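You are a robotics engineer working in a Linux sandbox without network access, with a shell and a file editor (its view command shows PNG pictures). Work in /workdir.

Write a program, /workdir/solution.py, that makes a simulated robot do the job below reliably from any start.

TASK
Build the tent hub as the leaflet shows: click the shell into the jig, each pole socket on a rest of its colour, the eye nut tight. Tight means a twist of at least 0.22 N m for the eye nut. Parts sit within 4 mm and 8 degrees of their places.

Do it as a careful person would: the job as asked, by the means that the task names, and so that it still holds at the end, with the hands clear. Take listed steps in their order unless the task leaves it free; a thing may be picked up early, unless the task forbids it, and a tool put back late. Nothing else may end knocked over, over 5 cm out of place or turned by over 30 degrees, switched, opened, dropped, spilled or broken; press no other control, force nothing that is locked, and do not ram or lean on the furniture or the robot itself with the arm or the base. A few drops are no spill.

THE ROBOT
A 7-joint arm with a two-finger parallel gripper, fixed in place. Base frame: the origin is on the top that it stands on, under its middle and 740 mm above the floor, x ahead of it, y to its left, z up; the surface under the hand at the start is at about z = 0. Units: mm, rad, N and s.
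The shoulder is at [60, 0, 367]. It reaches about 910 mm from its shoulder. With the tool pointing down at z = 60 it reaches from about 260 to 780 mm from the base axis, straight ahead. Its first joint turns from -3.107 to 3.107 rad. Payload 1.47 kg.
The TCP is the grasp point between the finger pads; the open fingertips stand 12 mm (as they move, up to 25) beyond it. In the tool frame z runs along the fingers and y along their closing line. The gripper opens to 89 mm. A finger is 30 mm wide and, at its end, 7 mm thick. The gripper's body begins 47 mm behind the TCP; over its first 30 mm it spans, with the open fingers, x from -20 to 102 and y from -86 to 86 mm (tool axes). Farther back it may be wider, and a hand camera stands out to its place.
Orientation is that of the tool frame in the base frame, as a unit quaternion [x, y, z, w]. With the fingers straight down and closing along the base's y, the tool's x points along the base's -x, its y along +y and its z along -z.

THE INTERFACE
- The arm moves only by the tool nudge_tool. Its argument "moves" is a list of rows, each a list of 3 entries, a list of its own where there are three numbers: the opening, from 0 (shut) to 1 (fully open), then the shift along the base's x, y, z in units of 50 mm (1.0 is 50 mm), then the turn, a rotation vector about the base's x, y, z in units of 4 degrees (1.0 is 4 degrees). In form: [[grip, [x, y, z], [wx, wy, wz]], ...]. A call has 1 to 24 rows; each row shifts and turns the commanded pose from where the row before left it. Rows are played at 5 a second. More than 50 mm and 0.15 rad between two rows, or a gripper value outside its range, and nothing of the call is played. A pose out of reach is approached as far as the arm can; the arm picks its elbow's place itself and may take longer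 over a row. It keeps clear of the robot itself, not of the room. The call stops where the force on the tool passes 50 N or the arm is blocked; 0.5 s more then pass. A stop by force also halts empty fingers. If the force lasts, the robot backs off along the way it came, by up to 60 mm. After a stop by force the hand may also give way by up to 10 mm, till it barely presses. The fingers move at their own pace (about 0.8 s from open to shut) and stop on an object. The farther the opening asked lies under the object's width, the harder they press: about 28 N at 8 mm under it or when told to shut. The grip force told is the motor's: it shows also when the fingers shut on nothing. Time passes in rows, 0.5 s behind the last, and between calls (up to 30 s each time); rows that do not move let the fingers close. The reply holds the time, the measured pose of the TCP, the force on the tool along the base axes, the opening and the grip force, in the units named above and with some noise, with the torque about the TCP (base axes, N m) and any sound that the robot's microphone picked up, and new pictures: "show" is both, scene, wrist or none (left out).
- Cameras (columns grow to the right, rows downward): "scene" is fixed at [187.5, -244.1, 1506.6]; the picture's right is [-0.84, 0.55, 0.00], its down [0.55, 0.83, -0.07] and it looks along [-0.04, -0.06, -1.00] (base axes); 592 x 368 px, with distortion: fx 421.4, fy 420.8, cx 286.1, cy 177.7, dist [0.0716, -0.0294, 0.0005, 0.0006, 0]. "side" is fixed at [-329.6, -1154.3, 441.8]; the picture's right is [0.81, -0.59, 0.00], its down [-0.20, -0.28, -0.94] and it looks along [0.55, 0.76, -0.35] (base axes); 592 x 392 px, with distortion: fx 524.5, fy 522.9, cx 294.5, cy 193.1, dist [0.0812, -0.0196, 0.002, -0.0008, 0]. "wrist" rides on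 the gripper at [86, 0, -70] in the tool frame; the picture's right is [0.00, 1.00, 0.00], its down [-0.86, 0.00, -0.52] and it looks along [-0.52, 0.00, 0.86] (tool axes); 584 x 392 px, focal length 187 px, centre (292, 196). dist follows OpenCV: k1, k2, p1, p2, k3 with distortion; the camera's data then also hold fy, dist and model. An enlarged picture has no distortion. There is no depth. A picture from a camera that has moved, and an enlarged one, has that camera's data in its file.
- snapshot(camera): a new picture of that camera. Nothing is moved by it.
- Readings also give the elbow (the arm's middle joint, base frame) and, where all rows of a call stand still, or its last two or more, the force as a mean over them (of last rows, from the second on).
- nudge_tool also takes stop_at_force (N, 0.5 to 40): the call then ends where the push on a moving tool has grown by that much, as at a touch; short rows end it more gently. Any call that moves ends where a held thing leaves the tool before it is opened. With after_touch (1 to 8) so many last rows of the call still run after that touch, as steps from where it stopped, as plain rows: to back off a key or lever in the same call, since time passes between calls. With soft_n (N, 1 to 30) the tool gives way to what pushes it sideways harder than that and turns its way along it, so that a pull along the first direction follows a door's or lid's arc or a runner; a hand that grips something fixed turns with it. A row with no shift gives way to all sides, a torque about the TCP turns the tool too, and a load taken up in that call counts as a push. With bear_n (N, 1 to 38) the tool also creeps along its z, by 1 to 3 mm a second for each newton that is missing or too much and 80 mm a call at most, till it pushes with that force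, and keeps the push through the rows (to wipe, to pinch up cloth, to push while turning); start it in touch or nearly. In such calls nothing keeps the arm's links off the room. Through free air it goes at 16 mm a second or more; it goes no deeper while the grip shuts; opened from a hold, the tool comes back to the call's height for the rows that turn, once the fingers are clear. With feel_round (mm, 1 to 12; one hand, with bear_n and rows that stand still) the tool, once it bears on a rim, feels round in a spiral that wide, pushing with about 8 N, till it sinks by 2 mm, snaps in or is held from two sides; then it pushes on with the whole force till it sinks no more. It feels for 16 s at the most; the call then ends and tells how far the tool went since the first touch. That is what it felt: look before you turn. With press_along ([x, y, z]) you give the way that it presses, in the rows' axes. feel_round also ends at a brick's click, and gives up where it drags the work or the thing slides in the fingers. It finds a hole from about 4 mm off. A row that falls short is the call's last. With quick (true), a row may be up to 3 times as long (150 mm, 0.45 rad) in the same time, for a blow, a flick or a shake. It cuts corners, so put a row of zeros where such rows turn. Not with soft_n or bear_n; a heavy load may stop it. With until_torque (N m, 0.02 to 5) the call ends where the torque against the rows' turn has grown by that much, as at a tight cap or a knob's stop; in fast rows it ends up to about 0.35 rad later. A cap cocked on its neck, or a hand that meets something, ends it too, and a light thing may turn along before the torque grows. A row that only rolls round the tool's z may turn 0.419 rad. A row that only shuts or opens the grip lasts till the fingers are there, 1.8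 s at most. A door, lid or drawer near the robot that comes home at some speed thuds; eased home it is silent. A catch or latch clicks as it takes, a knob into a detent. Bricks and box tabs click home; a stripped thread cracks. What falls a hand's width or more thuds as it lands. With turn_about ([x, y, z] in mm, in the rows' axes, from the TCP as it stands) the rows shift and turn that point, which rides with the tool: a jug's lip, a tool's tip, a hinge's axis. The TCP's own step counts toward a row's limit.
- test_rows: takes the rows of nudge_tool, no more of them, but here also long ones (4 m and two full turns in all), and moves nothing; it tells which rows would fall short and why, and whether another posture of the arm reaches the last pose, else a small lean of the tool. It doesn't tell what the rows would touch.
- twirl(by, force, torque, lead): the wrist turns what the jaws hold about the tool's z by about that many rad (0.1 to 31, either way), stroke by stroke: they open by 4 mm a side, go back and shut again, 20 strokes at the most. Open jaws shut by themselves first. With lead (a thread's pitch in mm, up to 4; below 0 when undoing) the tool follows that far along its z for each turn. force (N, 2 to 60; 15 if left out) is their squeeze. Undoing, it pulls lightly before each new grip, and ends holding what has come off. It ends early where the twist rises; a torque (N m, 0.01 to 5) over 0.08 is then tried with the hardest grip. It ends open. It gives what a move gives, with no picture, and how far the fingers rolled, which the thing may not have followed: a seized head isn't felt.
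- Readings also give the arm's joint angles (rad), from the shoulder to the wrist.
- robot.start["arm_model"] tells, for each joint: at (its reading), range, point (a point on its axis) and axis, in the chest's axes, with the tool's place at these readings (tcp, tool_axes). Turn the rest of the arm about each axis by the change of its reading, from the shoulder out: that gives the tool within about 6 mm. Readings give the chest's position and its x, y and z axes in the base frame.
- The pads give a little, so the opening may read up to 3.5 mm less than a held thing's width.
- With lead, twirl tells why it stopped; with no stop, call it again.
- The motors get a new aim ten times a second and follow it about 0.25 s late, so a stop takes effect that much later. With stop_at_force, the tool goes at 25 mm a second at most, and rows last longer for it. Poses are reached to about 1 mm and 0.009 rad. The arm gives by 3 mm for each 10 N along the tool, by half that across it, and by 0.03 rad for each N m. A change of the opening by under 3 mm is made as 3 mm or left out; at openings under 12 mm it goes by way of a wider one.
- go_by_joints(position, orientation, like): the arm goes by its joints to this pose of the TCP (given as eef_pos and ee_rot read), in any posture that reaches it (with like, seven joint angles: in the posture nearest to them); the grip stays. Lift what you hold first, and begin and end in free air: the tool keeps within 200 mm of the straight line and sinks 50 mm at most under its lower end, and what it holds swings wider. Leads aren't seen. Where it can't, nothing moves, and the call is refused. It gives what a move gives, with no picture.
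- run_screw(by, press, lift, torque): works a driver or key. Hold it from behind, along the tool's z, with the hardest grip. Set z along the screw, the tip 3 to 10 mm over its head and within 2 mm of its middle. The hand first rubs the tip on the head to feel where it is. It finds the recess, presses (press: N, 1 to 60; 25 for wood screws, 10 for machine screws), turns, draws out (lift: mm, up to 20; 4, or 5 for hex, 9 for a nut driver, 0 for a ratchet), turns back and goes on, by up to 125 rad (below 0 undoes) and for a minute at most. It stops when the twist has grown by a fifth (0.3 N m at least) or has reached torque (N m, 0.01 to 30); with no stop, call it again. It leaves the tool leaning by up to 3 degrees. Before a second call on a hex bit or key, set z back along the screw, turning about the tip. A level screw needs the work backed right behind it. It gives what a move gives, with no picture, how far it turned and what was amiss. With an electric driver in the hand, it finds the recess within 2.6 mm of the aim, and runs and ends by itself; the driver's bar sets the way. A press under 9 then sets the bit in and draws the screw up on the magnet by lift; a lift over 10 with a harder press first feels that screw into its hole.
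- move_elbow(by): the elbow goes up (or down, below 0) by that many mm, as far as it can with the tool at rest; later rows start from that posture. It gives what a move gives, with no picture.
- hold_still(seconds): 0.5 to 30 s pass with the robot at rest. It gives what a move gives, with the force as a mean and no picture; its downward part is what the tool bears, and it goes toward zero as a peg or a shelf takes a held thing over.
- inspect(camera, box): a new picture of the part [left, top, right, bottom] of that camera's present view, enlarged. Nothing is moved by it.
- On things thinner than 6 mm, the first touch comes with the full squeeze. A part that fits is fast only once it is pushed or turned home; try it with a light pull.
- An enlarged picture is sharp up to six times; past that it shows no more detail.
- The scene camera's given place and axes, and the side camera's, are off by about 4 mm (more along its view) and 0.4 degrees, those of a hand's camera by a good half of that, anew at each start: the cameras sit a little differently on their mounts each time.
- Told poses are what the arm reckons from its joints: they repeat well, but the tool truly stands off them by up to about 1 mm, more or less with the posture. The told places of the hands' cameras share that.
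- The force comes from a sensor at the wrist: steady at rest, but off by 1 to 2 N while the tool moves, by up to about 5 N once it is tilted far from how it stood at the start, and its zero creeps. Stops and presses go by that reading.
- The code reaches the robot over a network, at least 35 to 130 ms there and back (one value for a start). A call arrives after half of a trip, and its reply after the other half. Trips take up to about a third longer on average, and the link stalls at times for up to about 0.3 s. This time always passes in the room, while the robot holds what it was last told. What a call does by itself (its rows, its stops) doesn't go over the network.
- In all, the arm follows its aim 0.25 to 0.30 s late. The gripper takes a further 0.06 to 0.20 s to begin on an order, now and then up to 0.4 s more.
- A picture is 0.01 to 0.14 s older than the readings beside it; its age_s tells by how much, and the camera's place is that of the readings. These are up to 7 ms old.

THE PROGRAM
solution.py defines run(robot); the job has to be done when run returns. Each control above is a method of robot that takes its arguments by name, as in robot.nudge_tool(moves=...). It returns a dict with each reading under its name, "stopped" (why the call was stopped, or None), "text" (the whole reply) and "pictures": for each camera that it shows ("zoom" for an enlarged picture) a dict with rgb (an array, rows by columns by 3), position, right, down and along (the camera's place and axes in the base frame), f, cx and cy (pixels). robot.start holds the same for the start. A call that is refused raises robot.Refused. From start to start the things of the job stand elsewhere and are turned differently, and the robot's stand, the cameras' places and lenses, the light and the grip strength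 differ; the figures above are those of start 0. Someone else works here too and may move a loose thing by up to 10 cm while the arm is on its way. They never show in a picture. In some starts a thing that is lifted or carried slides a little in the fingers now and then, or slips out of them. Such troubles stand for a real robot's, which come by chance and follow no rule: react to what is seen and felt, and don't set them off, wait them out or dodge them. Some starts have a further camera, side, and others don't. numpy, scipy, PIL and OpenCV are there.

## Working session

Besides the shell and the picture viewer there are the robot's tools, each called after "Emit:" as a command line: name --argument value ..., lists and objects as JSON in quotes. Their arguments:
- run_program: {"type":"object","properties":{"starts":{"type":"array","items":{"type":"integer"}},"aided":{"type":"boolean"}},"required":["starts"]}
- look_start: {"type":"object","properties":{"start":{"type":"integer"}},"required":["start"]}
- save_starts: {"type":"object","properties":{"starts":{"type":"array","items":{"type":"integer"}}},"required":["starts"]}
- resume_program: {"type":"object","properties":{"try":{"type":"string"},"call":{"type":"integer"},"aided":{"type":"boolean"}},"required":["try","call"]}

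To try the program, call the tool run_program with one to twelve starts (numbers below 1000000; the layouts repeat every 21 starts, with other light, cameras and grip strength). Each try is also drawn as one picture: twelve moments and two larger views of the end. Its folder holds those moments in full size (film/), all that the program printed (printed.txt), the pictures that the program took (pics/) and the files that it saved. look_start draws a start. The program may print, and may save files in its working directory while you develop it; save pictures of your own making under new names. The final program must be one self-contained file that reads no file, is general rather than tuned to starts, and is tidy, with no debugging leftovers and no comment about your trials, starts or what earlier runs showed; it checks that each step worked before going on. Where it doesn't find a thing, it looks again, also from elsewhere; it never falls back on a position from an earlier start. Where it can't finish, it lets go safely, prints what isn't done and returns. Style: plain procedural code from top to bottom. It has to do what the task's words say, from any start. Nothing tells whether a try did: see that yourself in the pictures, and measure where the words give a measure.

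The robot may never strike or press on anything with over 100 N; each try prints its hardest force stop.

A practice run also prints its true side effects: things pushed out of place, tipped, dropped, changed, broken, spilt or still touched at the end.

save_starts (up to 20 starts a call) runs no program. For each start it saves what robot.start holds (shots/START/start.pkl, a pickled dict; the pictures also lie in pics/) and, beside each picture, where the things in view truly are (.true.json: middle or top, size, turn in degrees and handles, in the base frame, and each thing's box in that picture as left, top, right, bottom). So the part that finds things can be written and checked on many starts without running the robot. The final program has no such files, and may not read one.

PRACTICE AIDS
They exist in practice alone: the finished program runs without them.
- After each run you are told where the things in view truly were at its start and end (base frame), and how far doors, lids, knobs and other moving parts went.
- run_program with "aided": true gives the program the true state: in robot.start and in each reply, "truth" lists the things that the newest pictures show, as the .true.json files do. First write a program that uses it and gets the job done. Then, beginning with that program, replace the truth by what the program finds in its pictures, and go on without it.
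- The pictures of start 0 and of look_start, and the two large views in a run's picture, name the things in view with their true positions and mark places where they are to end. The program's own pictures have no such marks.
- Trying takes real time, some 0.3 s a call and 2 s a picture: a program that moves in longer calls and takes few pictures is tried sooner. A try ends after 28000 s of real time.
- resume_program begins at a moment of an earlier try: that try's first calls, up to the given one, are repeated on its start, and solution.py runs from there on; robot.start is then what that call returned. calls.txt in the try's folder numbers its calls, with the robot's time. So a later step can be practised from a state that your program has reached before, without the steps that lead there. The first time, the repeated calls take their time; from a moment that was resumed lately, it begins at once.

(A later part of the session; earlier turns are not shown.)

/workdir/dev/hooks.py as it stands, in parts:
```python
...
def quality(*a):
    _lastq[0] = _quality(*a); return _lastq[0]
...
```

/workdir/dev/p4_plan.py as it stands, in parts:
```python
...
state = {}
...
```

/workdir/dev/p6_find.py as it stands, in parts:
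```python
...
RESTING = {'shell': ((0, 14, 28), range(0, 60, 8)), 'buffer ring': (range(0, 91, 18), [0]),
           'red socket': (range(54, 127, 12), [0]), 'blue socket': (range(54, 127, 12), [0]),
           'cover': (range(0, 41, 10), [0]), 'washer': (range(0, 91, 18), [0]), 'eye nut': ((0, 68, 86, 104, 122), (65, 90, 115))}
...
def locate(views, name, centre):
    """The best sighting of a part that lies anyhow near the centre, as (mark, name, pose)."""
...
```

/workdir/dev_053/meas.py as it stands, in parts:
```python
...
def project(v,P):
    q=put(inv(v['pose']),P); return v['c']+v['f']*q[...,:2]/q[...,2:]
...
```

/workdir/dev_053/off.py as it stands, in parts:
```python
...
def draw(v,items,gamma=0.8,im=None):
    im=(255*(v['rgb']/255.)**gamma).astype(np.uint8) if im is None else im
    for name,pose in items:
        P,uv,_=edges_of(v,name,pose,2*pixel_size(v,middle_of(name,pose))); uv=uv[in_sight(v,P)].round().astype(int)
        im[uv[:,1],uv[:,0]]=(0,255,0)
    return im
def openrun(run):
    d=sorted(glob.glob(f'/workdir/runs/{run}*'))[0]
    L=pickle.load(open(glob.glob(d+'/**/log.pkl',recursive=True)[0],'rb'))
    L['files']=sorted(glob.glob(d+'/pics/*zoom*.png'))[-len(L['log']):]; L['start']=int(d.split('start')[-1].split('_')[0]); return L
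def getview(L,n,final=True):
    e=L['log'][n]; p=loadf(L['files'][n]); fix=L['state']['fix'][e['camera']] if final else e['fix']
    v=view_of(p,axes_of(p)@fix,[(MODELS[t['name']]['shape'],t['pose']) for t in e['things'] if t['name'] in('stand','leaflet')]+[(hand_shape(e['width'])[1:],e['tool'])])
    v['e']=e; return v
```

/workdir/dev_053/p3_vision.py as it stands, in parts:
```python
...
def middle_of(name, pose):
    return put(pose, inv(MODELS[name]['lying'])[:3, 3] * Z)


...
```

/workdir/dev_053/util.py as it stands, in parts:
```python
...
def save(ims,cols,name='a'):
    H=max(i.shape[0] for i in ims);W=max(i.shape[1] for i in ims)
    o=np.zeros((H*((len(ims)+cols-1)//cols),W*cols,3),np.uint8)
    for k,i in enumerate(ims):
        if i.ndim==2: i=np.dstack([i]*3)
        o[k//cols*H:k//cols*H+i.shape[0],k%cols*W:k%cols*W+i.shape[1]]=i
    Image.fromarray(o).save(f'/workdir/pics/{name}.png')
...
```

```bash
cd /workdir/dev; cat p2_shapes.py; cat off.py
```

```text
# ---------------------------------------------------------------- the things of the job

SIXTHS = np.arange(6) * 60 * DEG


def jig_shape():
    rim = 124 * around((np.arange(24) + 0.5) * 15 * DEG)
    shape = [block(np.vstack([rim, rim + 12 * Z]))]
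    recess = 17.9 * around((np.arange(7) + 0.5) * 60 * DEG) + 12 * Z
    shape[0]['lines'] += [recess[i:i + 2] for i in range(6)]
    prong = [(15.4, 16.3), (9.8, 16.3), (9.8, 24), (12.4, 28.4), (15.4, 28.4)]
    for angle in SIXTHS:
        turn = frame(turn=angle * Z)
        shape.append(box((98.3, 110.2), (-15.4, 15.4), (12, 16.3), turn))
        shape += [block(put(turn, [(x, side * y, z) for x in (98.3, 110.2) for y, z in prong])) for side in (-1, 1)]
    return shape


def shell_shape():
    shape = [tube(17, 0, 10), tube(47.6, 10, 14), tube(6.9, 14, 49.5), tube(4, 49.5, 65.5)]
    for angle in SIXTHS + 30 * DEG:
        shape.append(prism([(35.9, 14), (43.8, 18.5), (47.2, 6.6)], (14, 32), angle))
        shape.append(prism([(19.8, 0), (35.6, 9.1)], (14, 29.2), angle))
    return shape


def leaflet_shape():
    """The leaning panel with its round drawings, its prop, and the wall behind it."""
    lean = frame(2 * Z, -29.7 * DEG * X)
    panel = box((-210.5, 210.5), (0, 3), (0, 304), lean)
    panel['lines'] = [line for line in panel['lines'] if put(inv(lean), line)[:, 1].max() < 1]
    panel['ovals'] = [(put(lean, [x, 0, z]), wide * X, high * lean[:3, 2]) for x, z, wide, high in (
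        (-151, 228, 45.5, 32.5), (-50.5, 219.5, 42.5, 30), (-50.5, 235, 16, 14), (50.5, 211, 27.5, 23),
        (151, 219.5, 42.5, 30), (-151.5, 127, 35.5, 25), (-101.5, 50, 51, 36.5), (101, 47.5, 34.5, 34.5))]
    return [panel, solid([(x, y, z) for x in (-210, 210) for y, z in ((8, 0), (193, 0), (150, 255))]),
            solid(list(product((-500, 500), (200, 300), (0, 700))))]


def board_shape():
    pegs = [box((x - 1.5, x + 1.5), (y - 3, y + 3), (8, 17))
            for y in (-17, 39) for nest in np.arange(-2.5, 3) * 41 for x in (nest - 11.2, nest + 11.2)]
    return [box((-122, 122), (-56, 56), (0, 8))] + pegs


def spots(radius, z):
    return radius * around(np.arange(12) * 30 * DEG + 0.2) + z * Z


def model(shape, painted, size, repeat=0, lying=np.eye(4)):
    """A thing's shape, points that show its colour, its radius, the turn after which it looks
    the same (0: any), and its pose when it lies on the table at the origin."""
    return dict(shape=shape, painted=painted, size=size, repeat=repeat * DEG, lying=lying)


SOCKET = model([tube(8.7, -16.7, 49, 5.5), tube(5, -40.2, -16.7), ball(9, -40.2)],
               5 * around(np.arange(12) * 1.1) + np.outer(np.linspace(-10, 44, 12), Z), 49, 360, frame(9 * Z, 90 * DEG * Y))
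MODELS = {
    'jig': model(jig_shape(), spots(80, 12), 124, 60),
    'leaflet': model(leaflet_shape(), np.zeros((0, 3)), 260, 360),
    'socket rest': model(board_shape(), np.array([(x, y, 8) for x in (-105, -35, 35, 105) for y in (-40, 0, 48)]), 134, 180),
    'shell': model(shell_shape(), spots(30, 25), 48, 60),
    'cover': model([tube(48.1, 0, 3.7), tube(19, 3.7, 17.2, 7.5)], spots(36, 4), 48),
    'buffer ring': model([tube(18, 0, 16.3, 7.5)], spots(13, 16), 18),
    'red socket': SOCKET,
    'blue socket': SOCKET,
    'washer': model([tube(14.9, 0, 7.7, 4.5)], spots(10, 8), 15),
    'eye nut': model([tube(12, 0, 15), hoop(15.4, 4, 32)], spots(15.4, 0)[:, [0, 2, 1]] + 32 * Z, 27, 360,
                     frame([0, 25, 15], 104 * DEG * X)),
    'stand': model([box((-141, 137), (-130, 222), (68, 101)), tube(110, 0, 68), box((-10, 125), (-65, 65), (101, 400)),
                    box((-140, -60), (130, 210), (101, 1200))], np.zeros((0, 3)), 260),
}


def corners_of(name):
    return np.vstack([np.vstack([s['corners'], s['corners'].mean(0)]) for s in MODELS[name]['shape']])


def fingertip(width):
    """How far the fingertips stand beyond the TCP at this opening."""
    return np.sqrt(55 ** 2 - (width / 2 - 9) ** 2) - 29.7


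def hand_shape(width):
    """The camera, the body, its plug, the flange, and three pieces for each finger."""
    tip, inner = fingertip(width), width / 2
    shape = [box((75, 108), (-14, 14), (-103, -66)),
             block([(s * x, t * y, z) for s in (-1, 1) for t in (-1, 1) for x, y, z in ((22, 52, -43), (39, 47, -150))]),
             box((-59, -30), (-16, 16), (-128, -84)), box((-42, 42), (-50, 50), (-200, -150))]
    for side in (-1, 1):
        shape += [box((-15.5, 15.5), (side * inner, side * (inner + 7)), (tip - 46, tip)),
                  box((-10, 10), (side * (inner + 7), side * (inner + 13)), (tip - 56, tip - 12)),
                  block([(x, side * y, z) for x in (-10, 10) for y, z in (
                      (inner + 8, tip - 41), (inner + 18, tip - 43), (inner + 50, tip - 75), (inner + 5, tip - 70),
                      (50, -100))])]
    return shape
import sys,time,pickle,json,glob; sys.path.insert(0,'/workdir/dev')
from util import load,loadf,save
from truth import things as true_things, JIG
for f in ('p1_geom','p2_shapes','p3_vision','p4_plan','p5_move','p6_find','tr'): exec(compile(open(f'/workdir/dev/{f}.py').read(),f,'exec'))
np.set_printoptions(precision=2, suppress=True, linewidth=200)
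def draw(v,items,gamma=0.8,im=None):
    im=(255*(v['rgb']/255.)**gamma).astype(np.uint8) if im is None else im
    for name,pose in items:
        P,uv,_=edges_of(v,name,pose,2*pixel_size(v,middle_of(name,pose))); uv=uv[in_sight(v,P)].round().astype(int)
        im[uv[:,1],uv[:,0]]=(0,255,0)
    return im
def openrun(run):
    d=sorted(glob.glob(f'/workdir/runs/{run}*'))[0]
    L=pickle.load(open(glob.glob(d+'/**/log.pkl',recursive=True)[0],'rb'))
    L['files']=sorted(glob.glob(d+'/pics/*zoom*.png'))[-len(L['log']):]; L['start']=int(d.split('start')[-1].split('_')[0]); return L
def getview(L,n,final=True):
    e=L['log'][n]; p=loadf(L['files'][n]); fix=L['state']['fix'][e['camera']] if final else e['fix']
    v=view_of(p,axes_of(p)@fix,[(MODELS[t['name']]['shape'],t['pose']) for t in e['things'] if t['name'] in('stand','leaflet')]+[(hand_shape(e['width'])[1:],e['tool'])])
    v['e']=e; return v
```

```bash
cd /workdir/dev; cat t_loc.py | head -40; cat p3_vision.py; cat hooks.py | head -120
```

```text
import sys,time; sys.path.insert(0,'/workdir/dev')
from off import *
def test(run,ns,name,centre):
    L=openrun(run); views=[getview(L,n) for n in ns]
    state['things']=[dict(t) for t in views[0]['e']['things'] if not t.get('held')]
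    t0=time.time(); m,_,p=locate(views,name,np.array([*centre,0.])); 
    print(run,name,'mark %.2f'%m,p is not None and (p[:3,3].round(1),p[:3,2].round(2)),'%.1fs'%(time.time()-t0))
    return [cv2.resize(draw(v,[(name,p)] if p is not None else []),None,fx=.7,fy=.7) for v in views[:3]]
if __name__=='__main__':
    ims=test('026_start3',[48,49,50],'blue socket',(466,48))+test('026_start0',[69,70,71],'eye nut',(40,-539))
    save(ims,3)
    L=openrun('026_start3'); state.update(L['state']); state['things']=[dict(t) for t in L['log'][48]['things'] if not t.get('held')]; state['held']=None
    for t in state['things']:
        if not t['seated']: del t['seated']
    views=[getview(L,n) for n in (48,49,50)]; t=dict(name='blue socket',pose=locate(views,'blue socket',np.array([466,48,0.]))[2]); state['things'].append(t)
    for e in ('seat','shift'):
        c,p,j,o=plan_pick(t,e); print(e,c,p is not None and (p[:3,3],p[:3,2],(inv(t['pose'])@p)[:3,3]),o)
    print(plan_push(t))


# ---------------------------------------------------------------- finding things in pictures

def axes_of(picture):
    pose = frame(picture['position'])
    pose[:3, :3] = Rotation.from_matrix(np.array([picture[k] for k in ('right', 'down', 'along')]).T).as_matrix()
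    return pose


def view_of(picture, pose, screens=()):
    """A picture with its camera's pose and the (shape, pose) pairs that may hide things in it."""
    rgb = cv2.GaussianBlur(picture['rgb'].astype(np.float32), (0, 0), 0.8)
    return dict(rgb=rgb, tone=np.sqrt(rgb / 255), pose=pose, f=picture['f'], screens=list(screens),
                centre=np.array([picture['cx'], picture['cy']]) - 0.5, size=np.array(rgb.shape[1::-1]))


def project(view, points):
    local = put(inv(view['pose']), points)
    return view['centre'] + view['f'] * local[..., :2] / np.maximum(local[..., 2:], 1)


def pixel_size(view, point):
    return max(put(inv(view['pose']), point)[2], 30) / view['f']


def sample(image, pixels, border=cv2.BORDER_CONSTANT):
    pixels = np.asarray(pixels, np.float32).clip(-9999, 9999)
    return cv2.remap(image, pixels, None, cv2.INTER_LINEAR, borderMode=border)


def in_sight(view, points):
    pixels = project(view, points)
    seen = np.all((pixels > 2) & (pixels < view['size'] - 3), axis=-1)
    for shape, pose in view['screens']:
        seen[seen] = ~hidden(shape, put(inv(pose), points[seen]), put(inv(pose), view['pose'][:3, 3]))
    return seen


def edges_of(view, name, pose, step):
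    """A thing's outline in the base frame, where it lies in the picture, and its direction there."""
    points, ways = outline(MODELS[name]['shape'], put(inv(pose), view['pose'][:3, 3]), step)
    points, ahead = put(pose, points), put(pose, points + ways)
    pixels = project(view, points)
    return points, pixels, unit(project(view, ahead) - pixels)


def tinted(name, rgb):
    """Whether these colours can be those of the thing."""
    red, green, blue = np.moveaxis(rgb + 4, -1, 0)
    grey = np.maximum(red, blue) < 1.5 * np.minimum(red, blue)
    return {'red socket': (red > 1.65 * green) & (green - blue < 0.3 * (red - blue)),
            'blue socket': blue > 1.35 * red,
            'buffer ring': (green > 1.7 * blue) & (red < 1.6 * green),
            'washer': (red > 1.3 * blue) & (green > 1.15 * blue) | (red > 225),
            'jig': (red > 1.3 * blue) & (green > 1.1 * blue) | (blue > 200) & (red > 250),
            'socket rest': (red > 1.3 * blue) & (green > 1.1 * blue) | (blue > 200) & (red > 250),
            'shell': (np.abs(red - blue) < 0.4 * green + 14) & (green < 125)}.get(name, grey)


def edge_field(view, blur):
    """Per pixel, the strength of the edge there times the cosine and sine of twice its angle."""
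    key = ('field', round(blur * 2))
    if key not in view:
        scale = max(round(blur * 2) / 2, 1)
        tone = cv2.GaussianBlur(view['tone'], (0, 0), 0.5 * scale)
        gx, gy = (cv2.Sobel(tone, cv2.CV_32F, i, 1 - i, scale=scale / 4) for i in (1, 0))
        tensor = np.dstack([(gy * gy - gx * gx).sum(2), -2 * (gx * gy).sum(2), (gx * gx + gy * gy).sum(2)])
        tensor = cv2.GaussianBlur(tensor, (0, 0), 0.6 * scale)
        view[key] = tensor[..., :2] / (tensor[..., 2:] + 0.06 ** 2)
    return view[key]


def agreement(view, name, pose, shifts, grain):
    """How well the picture's edges agree with the thing's outline at each shift of the pose."""
    size = MODELS[name]['size']
    points, _, ways = edges_of(view, name, pose, max(size / 12, 2))
    if not len(points):
        return np.zeros(len(shifts))
    keep = np.linspace(0, len(points) - 1, min(len(points), int(40 + size))).astype(int)
    points, (u, v) = points[keep], ways[keep].T
    field = edge_field(view, 0.8 * grain / pixel_size(view, points.mean(0)))
    camera = inv(view['pose'])
    local = put(camera, points).astype(np.float32) + (shifts @ camera[:3, :3].T).astype(np.float32)[:, None]
    found = sample(field, view['centre'].astype(np.float32) + view['f'] * local[..., :2] / np.maximum(local[..., 2:], 1))
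    return (found[..., 0] @ (u * u - v * v) + found[..., 1] @ (2 * u * v)) / len(points)


def grid(radius, step):
    line = np.arange(-int(radius / step), int(radius / step) + 1) * step
    points = np.stack(np.meshgrid(line, line, [0.0]), -1).reshape(-1, 3)
    return points[np.linalg.norm(points, axis=1) <= radius]


def level_attitudes(name, grain):
    """The thing lying on the table at the origin, turned every way."""
    thing = MODELS[name]
    return [frame(turn=turn * Z) @ thing['lying'] for turn in np.arange(0, thing['repeat'] or 1e-6, 1.5 * grain / thing['size'])]


def search(views, name, places, grain, count=1, attitudes=None, facing=None):
    """The best (score, pose) pairs of a thing at one of the places: level or in one of the attitudes,
    and turned any way or facing a point."""
    thing, view, corners = MODELS[name], views[-1], corners_of(name)
    attitudes = attitudes or level_attitudes(name, grain)
    places = places[np.any([in_sight(v, places + 10 * Z) for v in views], axis=0)]
    cell_size = 0.25 * min(v['pose'][2, 3] for v in views)
    cells = np.floor(places[:, 0] / cell_size) * 1000 + np.floor(places[:, 1] / cell_size)
    results = []
    for cell, attitude in product(np.unique(cells), attitudes):
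        middle = places[cells == cell].mean(0)
        pose, shifts = moved(attitude, middle), places[cells == cell] - middle
        shifts = shifts[shifts[:, 2] + put(pose, corners)[:, 2].min() > -4]
        if not len(shifts) or facing is not None and unit(facing - middle) @ pose[:3, 1] > -0.5:
            continue
        if len(thing['painted']):
            colours = sample(view['rgb'], project(view, put(pose, thing['painted'][::2]) + shifts[:, None]))
            shifts = shifts[(tinted(name, colours) & colours.any(-1)).mean(1) > 0.55]
        if len(shifts):
            scores = np.mean([agreement(v, name, pose, shifts, grain) for v in views], axis=0)
            results += [(scores[i], moved(pose, shifts[i])) for i in np.argsort(-scores)[:1 if len(attitudes) > 1 else 8]]
    best = []
    for score, pose in sorted(results, key=lambda result: -result[0]):
        if len(best) < count and all(np.linalg.norm(middle_of(name, pose) - middle_of(name, other)) > 15 for _, other in best):
            best.append((score, pose))
    return best


def middle_of(name, pose):
    return put(pose, inv(MODELS[name]['lying'])[:3, 3] * Z)


def measure(view, name, pose, reach):
    """Match the outline with the nearest edges. Gives, for each point that is in sight, its place,
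    the direction across the outline, how far the edge lies that way (mm) and the edge's weight."""
    scale = pixel_size(view, middle_of(name, pose))
    points, pixels, ways = edges_of(view, name, pose, max(1.2, 3 * scale))
    seen = in_sight(view, points)
    points, pixels, ways = points[seen], pixels[seen], ways[seen]
    if len(points) < 12:
        return np.zeros((0, 3)), np.zeros((0, 3)), np.zeros(0), np.zeros(0)
    across = ways[:, ::-1] * [1, -1]
    span = int(np.clip(reach / scale, 2, 30))
    steps = np.arange(-span - 2, span + 3)
    left, mid, right = (sample(view['tone'], (pixels + a * ways)[:, None] + steps[:, None] * across[:, None],
                               cv2.BORDER_REPLICATE) for a in (-1.5, 0, 1.5))
    profile = (left + mid + right) / 3
    slope = np.linalg.norm(profile[:, 2:] - profile[:, :-2], axis=-1)
    inner = slope[:, 1:-1]
    crooked = np.linalg.norm(right - left, axis=-1)[:, 2:-2]
    strength = (inner >= slope[:, 2:]) * (inner >= slope[:, :-2]) * inner / (inner + crooked + 0.035)
    row, best = np.arange(len(points)), (strength * np.exp(-(steps[2:-2] / span) ** 2)).argmax(1)
    a, b, c = slope[row, best], slope[row, best + 1], slope[row, best + 2]
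    offset = steps[2:-2][best] + np.clip(0.5 * (a - c) / (a - 2 * b + c - 1e-9), -0.5, 0.5)
    local = put(inv(view['pose']), points)
    normal = np.column_stack([across, -(across * local[:, :2]).sum(1) / local[:, 2]])
    length = np.linalg.norm(normal, axis=1)
    normal = normal @ view['pose'][:3, :3].T / length[:, None]
    return points, normal, offset * local[:, 2] / view['f'] / length, strength[row, best]


def solve(slopes, offsets, weights, slack, drift, reach):
    """Robust least squares, with each unknown held to its first value within its slack."""
    step, hold = np.zeros(len(slack)), 1 / np.asarray(slack, float) ** 2
    for _ in range(6):
        w = weights / (1 + ((offsets - slopes @ step) / max(reach / 3, 0.2)) ** 2)
        step = np.linalg.solve(slopes.T @ (slopes * w[:, None]) + np.diag(hold), slopes.T @ (w * offsets) - hold * drift)
    return step


def fit(views, name, pose, slack, reaches=(3, 2, 1.2, 0.8, 0.6)):
    """Refine a pose on the edges in the views. The slack tells how far it may shift (mm) and turn
    (rad) along the three axes. Gives the pose and the share of its outline that the last view shows."""
    drift = np.zeros(6)
    for reach in reaches:
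        pivot = middle_of(name, pose)
        points, normals, offsets, weights = map(np.concatenate, zip(*(measure(v, name, pose, reach) for v in views)))
        if not len(points):
            return pose, 0
        slopes = np.hstack([normals, np.cross(points - pivot, normals)])
        step = solve(slopes, offsets, weights * 300 * len(views) / len(points), slack, drift, reach)
        pose = frame(pivot + step[:3], step[3:]) @ frame(-pivot) @ pose
        drift += step
    return pose, quality(views[-1], name, pose)


def quality(view, name, pose):
    """From 0 to 1: how well the edges and the colour in the view bear out this pose."""
    tolerance = max(0.7, 1.2 * pixel_size(view, middle_of(name, pose)))
    _, _, offsets, weights = measure(view, name, pose, 2 * tolerance)
    painted = put(pose, MODELS[name]['painted'])
    painted = painted[in_sight(view, painted)]
    if not len(offsets):
        return 0
    good = np.mean(weights * np.exp(-(offsets / tolerance) ** 2))
    if len(painted) < 3 or view.get('edges only'):
        return good
    return good if tinted(name, sample(view['rgb'], project(view, painted)[None])).mean() >= 0.5 else 0.6 * good


def calibrate(views, jig):
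    """Fit the jig's pose and the error of the camera's mount together, on views from several sides."""
    told, fix, drift = [view['pose'] for view in views], np.eye(4), np.zeros(12)
    for reach in (8, 6, 4, 3, 2, 1.5, 1, 1):
        parts = []
        for view, pose in zip(views, told):
            view['pose'] = pose @ fix
            points, normals, offsets, weights = measure(view, 'jig', jig, reach)
            axes, eye = view['pose'][:3, :3], view['pose'][:3, 3]
            parts.append((np.hstack([normals, np.cross(points - jig[:3, 3], normals),
                                     -normals @ axes, -np.cross(points - eye, normals) @ axes]), offsets, weights))
        step = solve(*map(np.concatenate, zip(*parts)), [20, 20, 0.01, 1e-5, 1e-5, 0.2] + [3] * 3 + [0.006] * 3, drift, reach)
        jig, fix, drift = moved(jig, step[:3], step[3:6]), fix @ frame(step[6:9], step[9:]), drift + step
    for view, pose in zip(views, told):
        view['pose'] = pose @ fix
    return jig, fix


def share_seen(view, name, pose):
    points = edges_of(view, name, pose, MODELS[name]['size'] / 10)[0]
    return in_sight(view, points).sum() / max(len(points), 1)


# ---- development hooks
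import pickle as _pickle, time as _time, re as _re
_LOG = []
_calls = [0]
_truth = {}
_say = open('trace.txt', 'w')
def SAY(*a): print(*a, file=_say, flush=True)
def _p(pose): return '%s tilt %.1f yaw %.1f' % (pose[:3, 3].round(1), np.arccos(np.clip(abs(pose[2, 2]), 0, 1)) / DEG, heading(pose[:3, 0] if abs(pose[2,2])>.7 else pose[:3, 2]) / DEG)
_NAMES = {'hub shell': 'shell', 'hub cover': 'cover', 'thick washer': 'washer', 'red pole socket': 'red socket', 'blue pole socket': 'blue socket'}
def TRUTH():
    for t in state['things']: SAY('   thing', t['name'], _p(t['pose']), t.get('mark', ''))
def CHECKPOINT(robot, label):
    SAY('CHECKPOINT', label, 'call', _calls[0])
    _pickle.dump({k: v for k, v in state.items() if k not in ('reply', 'cameras')}, open('cp%d.pkl' % _calls[0], 'wb'))
class _Robot:
    def __init__(self, robot): self.r = robot; self.start = robot.start; self.Refused = robot.Refused
    def __getattr__(self, name):
        def call(**kw):
            _calls[0] += 1; _after()
            try: r = getattr(self.r, name)(**kw)
            except self.r.Refused as e:
                SAY(_calls[0], name, 'REFUSED', e); _calls[0] -= 1; raise
            if 'eef_pos' in r:
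                extra = [l for l in r['text'].split('\n') if not _re.match(r"time_s|eef_pos|ee_rot|contact_f|torque:|gripper_w|grasp_f|joint|elbow|chest|stopped in|truth", l)]
                opts = {k: (np.round(v, 2) if np.ndim(v) else round(v, 2)) for k, v in kw.items() if k not in ('moves', 'position', 'orientation', 'like')}
                SAY(_calls[0], name[:5], len(kw.get('moves', [])) or '', opts or '', 't%.0f' % r['time_s'], np.array(r['eef_pos']), 'F', r['contact_force'], 'T', r['torque'][2], 'w', r['gripper_width'], r['grasp_force'],
                    np.round(r['joint angles'], 2) if name == 'go_by_joints' else '', (r['stopped'] or '')[:60], ' | '.join(extra)[:300])
            for t in r.get('truth', []) if isinstance(r.get('truth'), list) else []:
                _truth.setdefault('all', {})[(t['name'], tuple(t['centre']))] = t
            if 'truth' in r: _truth['last'] = r['truth']
            return r
        return call
def _things(): return [dict(name=t['name'], pose=t['pose'].copy(), seated=t.get('seated'), held=t is state['held']) for t in state['things']]
def _after():
    if _LOG and 'after' not in _LOG[-1]: _LOG[-1]['after'] = dict(things=_things(), grip=state.get('grip'))
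_take = take
def take(robot, camera, centre, zoom):
    v = _take(robot, camera, centre, zoom)
    _LOG.append(dict(camera=camera, call=_calls[0], tool=state['tool'].copy(), width=state['width'], pose=v['pose'].copy(), fix=state['fix'][camera].copy(),
                     f=v['f'], centre=v['centre'], joints=state['joints'], things=_things(),
                     held=state['held'] and state['held']['name'], grip=state.get('grip'), truth=_truth.get('last')))
    SAY(_calls[0], 'picture', len(_LOG) - 1, camera, 'zoom %.1f' % zoom)
    return v
def _wrap(name, before=None, after=None):
    f = globals()[name]
    def g(*a, **k):
        t0 = _time.process_time(); b = before(*a, **k) if before else None
        r = f(*a, **k)
        s = after(r, b, *a, **k) if after else ''
        if s is not None: SAY('  >', name, s, '(%.1fs)' % (_time.process_time() - t0))
        return r
    globals()[name] = g
_wrap('refit', None, lambda r, b, view, thing, reach: '%s q %.2f %s moved %s' % (thing['name'], r[1], _p(r[0]), (r[0] - thing['pose'])[:3, 3].round(1)))
_wrap('examine_held', lambda robot: inv(state['grip']), lambda r, b, robot: '%s %s %s change %s turn %s q %s' % (state['held']['name'], r, inv(state['grip'])[:3, 3].round(1), gap(b, inv(state['grip']))[0].round(1), (gap(b, inv(state['grip']))[1] / DEG).round(1), np.round([_qs[-11], max(_qs[-11:-2]), *_qs[-2:]], 2)))
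def _slide(b):
    name = state['held']['name']; out = ''
    for t in _truth.get('last') or []:
        mid = middle_of(name, state['tool'] @ b) if name != 'eye nut' else put(state['tool'] @ b, 25.7 * Z)
        if _NAMES.get(t['name'], t['name']) == name and np.linalg.norm(np.array(t['centre']) - mid) < 45:
            d = np.array(t['centre']) - mid
            out += ' TRUE d %s tool %s tilt %s tooltilt %.0f' % (d.round(1), (d @ state['tool'][:3, :3]).round(1), t.get('tilt'), np.arccos(-state['tool'][2, 2]) / DEG)
    return out
_wrap('examine_held', lambda robot: inv(state['grip']), lambda r, b, robot: _slide(b) or None)
_wrap('tighten', None, lambda r, b, robot, axis: 'end %s' % r.round(1))
_wrap('plan_pick', None, lambda r, b, thing, errand: '%s %s cost %.1f %s op %s' % (thing['name'], errand, r[0], r[1] is not None and _p(r[1]), r[3]))
_wrap('route', None, lambda r, b, *a: 'NONE' if r is None else None)
_wrap('survey', None, lambda r, b, *a: 'missing %s' % missing())
_wrap('locate', None, lambda r, b, views, name, c: '%s mark %.2f %s' % (name, r[0], r[2] is not None and _p(r[2])))
_wrap('learn_room', None, lambda r, b, robot: 'jig %s fix %s %s' % (_p(jig_pose()), state['fix']['wrist'][:3, 3].round(1), state['rests']))
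_wrap('in_place', None, lambda r, b, robot, thing, seat: '%s %s q %.2f off %s turn %s' % (thing['name'], r, _lastfit[1], gap(seat, _lastfit[0])[0].round(1), (gap(seat, _lastfit[0])[1] / DEG).round(1)))
_wrap('set_down', None, lambda r, b, robot, target, entry: 'left %.1f part %s target %s' % (height_over(target), _p(state['tool'] @ inv(state['grip'])), _p(target)))
_wrap('adopt', lambda s, l: list(state['things']), lambda r, b, s, l: ' | '.join('%s %s' % (t['name'], _p(t['pose'])) for t in state['things'] if not any(t is o for o in b)) + ' best left: %s' % [(round(m, 2), n, p[:3, 3].round()) for m, n, p in sorted(s, key=lambda x: -x[0]) if n in missing() and not overlaps(n, p)][:2])
_wrap('handle', lambda robot, thing, errand: CHECKPOINT(robot, 'handle ' + thing['name']), lambda *a: None)
_wrap('pick', None, lambda r, b, robot, thing, errand: '%s %s %s' % (thing['name'], errand, r))
_wrap('plan_push', None, lambda r, b, thing: '%s %s' % (thing['name'], r and (_p(r[0]), r[2][:3, 3].round(), r[3][:3, 3].round())))
_lastfit = [None, 0]; _qs = []
_fit = fit
def fit(*a):
    _lastfit[:] = _fit(*a); _qs.append(_lastfit[1]); return tuple(_lastfit)
_lastq = [0]
_quality = quality
def quality(*a):
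    _lastq[0] = _quality(*a); return _lastq[0]
_run = run
def run(robot):
    np.set_printoptions(precision=2, suppress=True, linewidth=200, legacy='1.25')
    try:
        _run(_Robot(robot))
    finally:
        _pickle.dump(state.get('cameras'), open('cameras.pkl', 'wb'))
        _after()
        _pickle.dump(dict(log=_LOG, state={k: v for k, v in state.items() if k not in ('cameras', 'reply')}), open('log.pkl', 'wb'))
def RESUME(robot, path, at):
    state.clear(); state.update(_pickle.load(open(path, 'rb')))
    state['cameras'] = _pickle.load(open(path.rsplit('/', 1)[0] + '/cameras.pkl', 'rb'))
    _calls[0] = at + 1
    state.setdefault('tried', []); state.setdefault('clicked', True)
    if state.get("held") is None and robot.start["gripper_width"] < 10: state["opening"] = 0
    stay(robot)
```

```bash
cd /workdir/dev; grep -n "locate eye nut" ../runs/*/trace.txt | cut -c1-150; cat > t_nut.py <<'EOF'
import sys,time; sys.path.insert(0,'/workdir/dev')
from off import *
import off
from multiprocessing import Pool
cv2.setNumThreads(1)
def test(a):
    run,ns,centre,spins=a; name='eye nut'
    RESTING[name]=((0, 68, 86, 104, 122),spins)
    L=openrun(run); views=[getview(L,n) for n in ns]
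    state['things']=[dict(t) for t in views[0]['e']['things'] if not t.get('held')]
    t0=time.process_time(); m,_,p=locate(views,name,np.array([*centre,0.])); 
    print(run,ns,len(spins),'mark %.2f'%m,p is not None and (middle_of(name,p).round(1),p[:3,2].round(2),p[:3,0].round(2)),[round(quality(v,name,p),2) for v in views],'%.1fs'%(time.process_time()-t0),flush=True)
    out=[]
    for v in views[:3]:
        u=project(v,middle_of(name,p)).round().astype(int); im=draw(v,[(name,p)]); im=np.pad(im,((70,70),(70,70),(0,0)))
        u=u.clip(0,v['size']); out.append(cv2.resize(im[u[1]:u[1]+140,u[0]:u[0]+140],None,fx=1.6,fy=1.6))
    return out
if __name__=='__main__':
    jobs=[('058_start118',ns,c,s) for ns,c in (([60,61,62],(196,326)),([65,66,67],(203,340)),([97,98,99],(203,340)),([129,130,131],(203,340))) for s in ((65,90,115),(0,30,60,90,120,150))]
    with Pool(4) as P: ims=sum(P.map(test,jobs),[])
    save(ims,6)
EOF
nproc; OMP_NUM_THREADS=1 python3 t_nut.py
```

```text
../runs/031_start34/trace.txt:412:  > locate eye nut mark 0.03 [652.8 101.8  15.2] tilt 77.5 yaw 144.2 (11.4s)
../runs/037_start32/trace.txt:413:  > locate eye nut mark 0.00 [ 402.8 -292.6   14.8] tilt 78.1 yaw -160.0 (16.4s)
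../runs/037_start38/trace.txt:430:  > locate eye nut mark -0.29 [ 458.5 -253.8   29.4] tilt 62.6 yaw 102.8 (16.1s)
../runs/037_start38/trace.txt:509:  > locate eye nut mark -0.27 [ 484.8 -243.3   43.9] tilt 55.1 yaw -104.5 (13.4s)
../runs/037_start38/trace.txt:588:  > locate eye nut mark -0.27 [ 429.5 -205.6   41.2] tilt 58.8 yaw -133.9 (14.1s)
../runs/038_start44/trace.txt:452:  > locate eye nut mark -0.22 [ 510.1 -302.4   29.6] tilt 88.7 yaw -32.9 (18.3s)
../runs/038_start44/trace.txt:542:  > locate eye nut mark -0.20 [ 509.7 -303.    26.5] tilt 89.7 yaw -32.7 (18.1s)
../runs/038_start44/trace.txt:624:  > locate eye nut mark -0.20 [ 500.8 -321.8   27.8] tilt 88.7 yaw 0.3 (17.4s)
../runs/038_start44/trace.txt:714:  > locate eye nut mark -0.21 [ 521.4 -343.8   18.8] tilt 68.0 yaw 64.2 (17.2s)
../runs/038_start44/trace.txt:796:  > locate eye nut mark -0.19 [ 518.3 -354.3   45.7] tilt 60.7 yaw 60.4 (18.7s)
../runs/038_start44/trace.txt:878:  > locate eye nut mark -0.19 [ 515.6 -291.1   33.1] tilt 86.8 yaw -49.5 (18.0s)
../runs/038_start44/trace.txt:968:  > locate eye nut mark -0.21 [ 533.6 -344.1   10.5] tilt 60.5 yaw 90.4 (16.6s)
../runs/038_start44/trace.txt:1050:  > locate eye nut mark -0.18 [ 508.7 -325.6   20.2] tilt 67.7 yaw 13.0 (17.6s)
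../runs/038_start44/trace.txt:1132:  > locate eye nut mark -0.20 [ 579.4 -254.9    1.4] tilt 6.6 yaw 41.9 (18.7s)
../runs/038_start59/trace.txt:436:  > locate eye nut mark 0.03 [ 389.6 -329.4    0.1] tilt 0.3 yaw 34.5 (15.3s)
../runs/040_start66/trace.txt:466:  > locate eye nut mark 0.00 [ 341.3 -218.1   18.2] tilt 74.2 yaw 53.8 (13.3s)
../runs/040_start69/trace.txt:493:  > locate eye nut mark -0.19 [ 425.5 -399.8   21.1] tilt 68.2 yaw 66.4 (14.9s)
../runs/040_start69/trace.txt:582:  > locate eye nut mark -0.21 [ 438.2 -351.9   14.4] tilt 59.4 yaw -98.2 (17.1s)
../runs/040_start69/trace.txt:661:  > locate eye nut mark -0.21 [ 434.7 -347.5   15.7] tilt 64.5 yaw -88.7 (17.5s)
../runs/040_start69/trace.txt:740:  > locate eye nut mark -0.20 [ 437.5 -344.8   25.8] tilt 81.2 yaw -93.6 (16.0s)
../runs/046_start68/trace.txt:121:  > locate eye nut mark 0.08 [ -44.  -438.    15.1] tilt 77.7 yaw 42.8 (13.6s)
../runs/047_start78/trace.txt:447:  > locate eye nut mark -0.07 [ 247.7 -383.    16.6] tilt 82.1 yaw 151.1 (15.1s)
../runs/047_start78/trace.txt:482:  > locate eye nut mark -0.10 [ 241.9 -392.3   13.2] tilt 85.3 yaw 133.7 (13.3s)
../runs/047_start8/trace.txt:481:  > locate eye nut mark -0.25 [ 691.2 -349.8   16.1] tilt 76.2 yaw 152.7 (16.4s)
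../runs/047_start8/trace.txt:568:  > locate eye nut mark -0.29 [ 604.2 -186.    48.7] tilt 89.5 yaw -124.0 (18.5s)
../runs/047_start8/trace.txt:687:  > locate eye nut mark -0.28 [ 451.8 -424.6    0.3] tilt 1.4 yaw 95.3 (13.0s)
../runs/047_start8/trace.txt:767:  > locate eye nut mark -0.31 [ 453.3 -426.     1.2] tilt 5.9 yaw 93.0 (14.8s)
../runs/047_start8/trace.txt:847:  > locate eye nut mark -0.27 [ 453.5 -425.5    0.8] tilt 3.7 yaw 94.2 (16.6s)
../runs/047_start80/trace.txt:455:  > locate eye nut mark -0.03 [ 372.5 -296.    15.2] tilt 77.6 yaw 155.1 (12.8s)
../runs/047_start80/trace.txt:511:  > locate eye nut mark -0.03 [ 389.8 -347.6    0.1] tilt 0.4 yaw 99.2 (14.4s)
../runs/050_start89/trace.txt:463:  > locate eye nut mark -0.02 [ -74.2 -485.1   19.7] tilt 72.9 yaw -0.4 (13.7s)
../runs/053_start101/trace.txt:452:  > locate eye nut mark 0.00 [ 477.6 -291.5   15.4] tilt 77.6 yaw 44.3 (16.5s)
../runs/053_start101/trace.txt:523:  > locate eye nut mark 0.03 [ 372.  -315.6   14.7] tilt 78.5 yaw -52.1 (13.8s)
../runs/053_start98/trace.txt:538:  > locate eye nut mark 0.03 [ 589.  -290.    15.9] tilt 76.9 yaw -12.6 (13.5s)
../runs/058_start116/trace.txt:473:  > locate eye nut mark -0.04 [ 451.4 -334.1   15.8] tilt 76.7 yaw -119.9 (11.0s)
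../runs/058_start118/trace.txt:416:  > locate eye nut mark -0.01 [590.4 332.2  15.3] tilt 77.2 yaw 78.5 (15.1s)
../runs/058_start118/trace.txt:450:  > locate eye nut mark -0.10 [191.6 317.7  20.4] tilt 79.9 yaw 68.0 (15.2s)
../runs/058_start118/trace.txt:489:  > locate eye nut mark -0.19 [206.2 332.5   6.3] tilt 4.6 yaw 86.7 (13.4s)
../runs/058_start118/trace.txt:566:  > locate eye nut mark -0.19 [213.2 333.8   0.7] tilt 3.6 yaw 92.4 (15.2s)
../runs/058_start118/trace.txt:643:  > locate eye nut mark -0.28 [316.1 281.4   1.3] tilt 6.3 yaw 94.1 (16.3s)
2
058_start118 [65, 66, 67] 3 mark -0.20 (array([208.4, 335.2,  36.4]), array([-0.05,  0.17,  0.98]), array([-0.04,  0.98, -0.18])) [np.float64(0.26), np.float64(0.19), np.float64(0.18)] 14.0s
058_start118 [60, 61, 62] 3 mark -0.09 (array([201.9, 343.2,  15.4]), array([ 0.37,  0.91, -0.17]), array([-0.87,  0.28, -0.4 ])) [np.float64(0.3), np.float64(0.33), np.float64(0.32)] 15.6s
058_start118 [65, 66, 67] 6 mark -0.18 (array([208.7, 334.7,  19.6]), array([-0.04,  0.96,  0.29]), array([-0.1 ,  0.29, -0.95])) [np.float64(0.23), np.float64(0.19), np.float64(0.17)] 25.0s
058_start118 [60, 61, 62] 6 mark -0.11 (array([201.3, 344. ,  16.2]), array([ 0.47,  0.87, -0.16]), array([-0.81,  0.36, -0.46])) [np.float64(0.27), np.float64(0.35), np.float64(0.27)] 27.5s
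058_start118 [97, 98, 99] 3 mark -0.18 (array([299.4, 440.4,  39.7]), array([-0.05, -0.14,  0.99]), array([-0.09,  0.99,  0.14])) [np.float64(0.13), np.float64(0.1), np.float64(0.45)] 14.6s
058_start118 [129, 130, 131] 3 mark -0.19 (array([206.7, 336.1,  25.2]), array([0.03, 0.97, 0.23]), array([-0.85,  0.15, -0.51])) [np.float64(0.16), np.float64(0.25), np.float64(0.25)] 16.0s
058_start118 [97, 98, 99] 6 mark -0.10 (array([207.4, 336.2,  23.5]), array([0.07, 0.99, 0.15]), array([-0.34,  0.16, -0.93])) [np.float64(0.37), np.float64(0.28), np.float64(0.29)] 26.5s
058_start118 [129, 130, 131] 6 mark -0.12 (array([209. , 335.8,  23.8]), array([0.14, 0.97, 0.19]), array([-0.41,  0.24, -0.88])) [np.float64(0.33), np.float64(0.29), np.float64(0.25)] 29.0s
```

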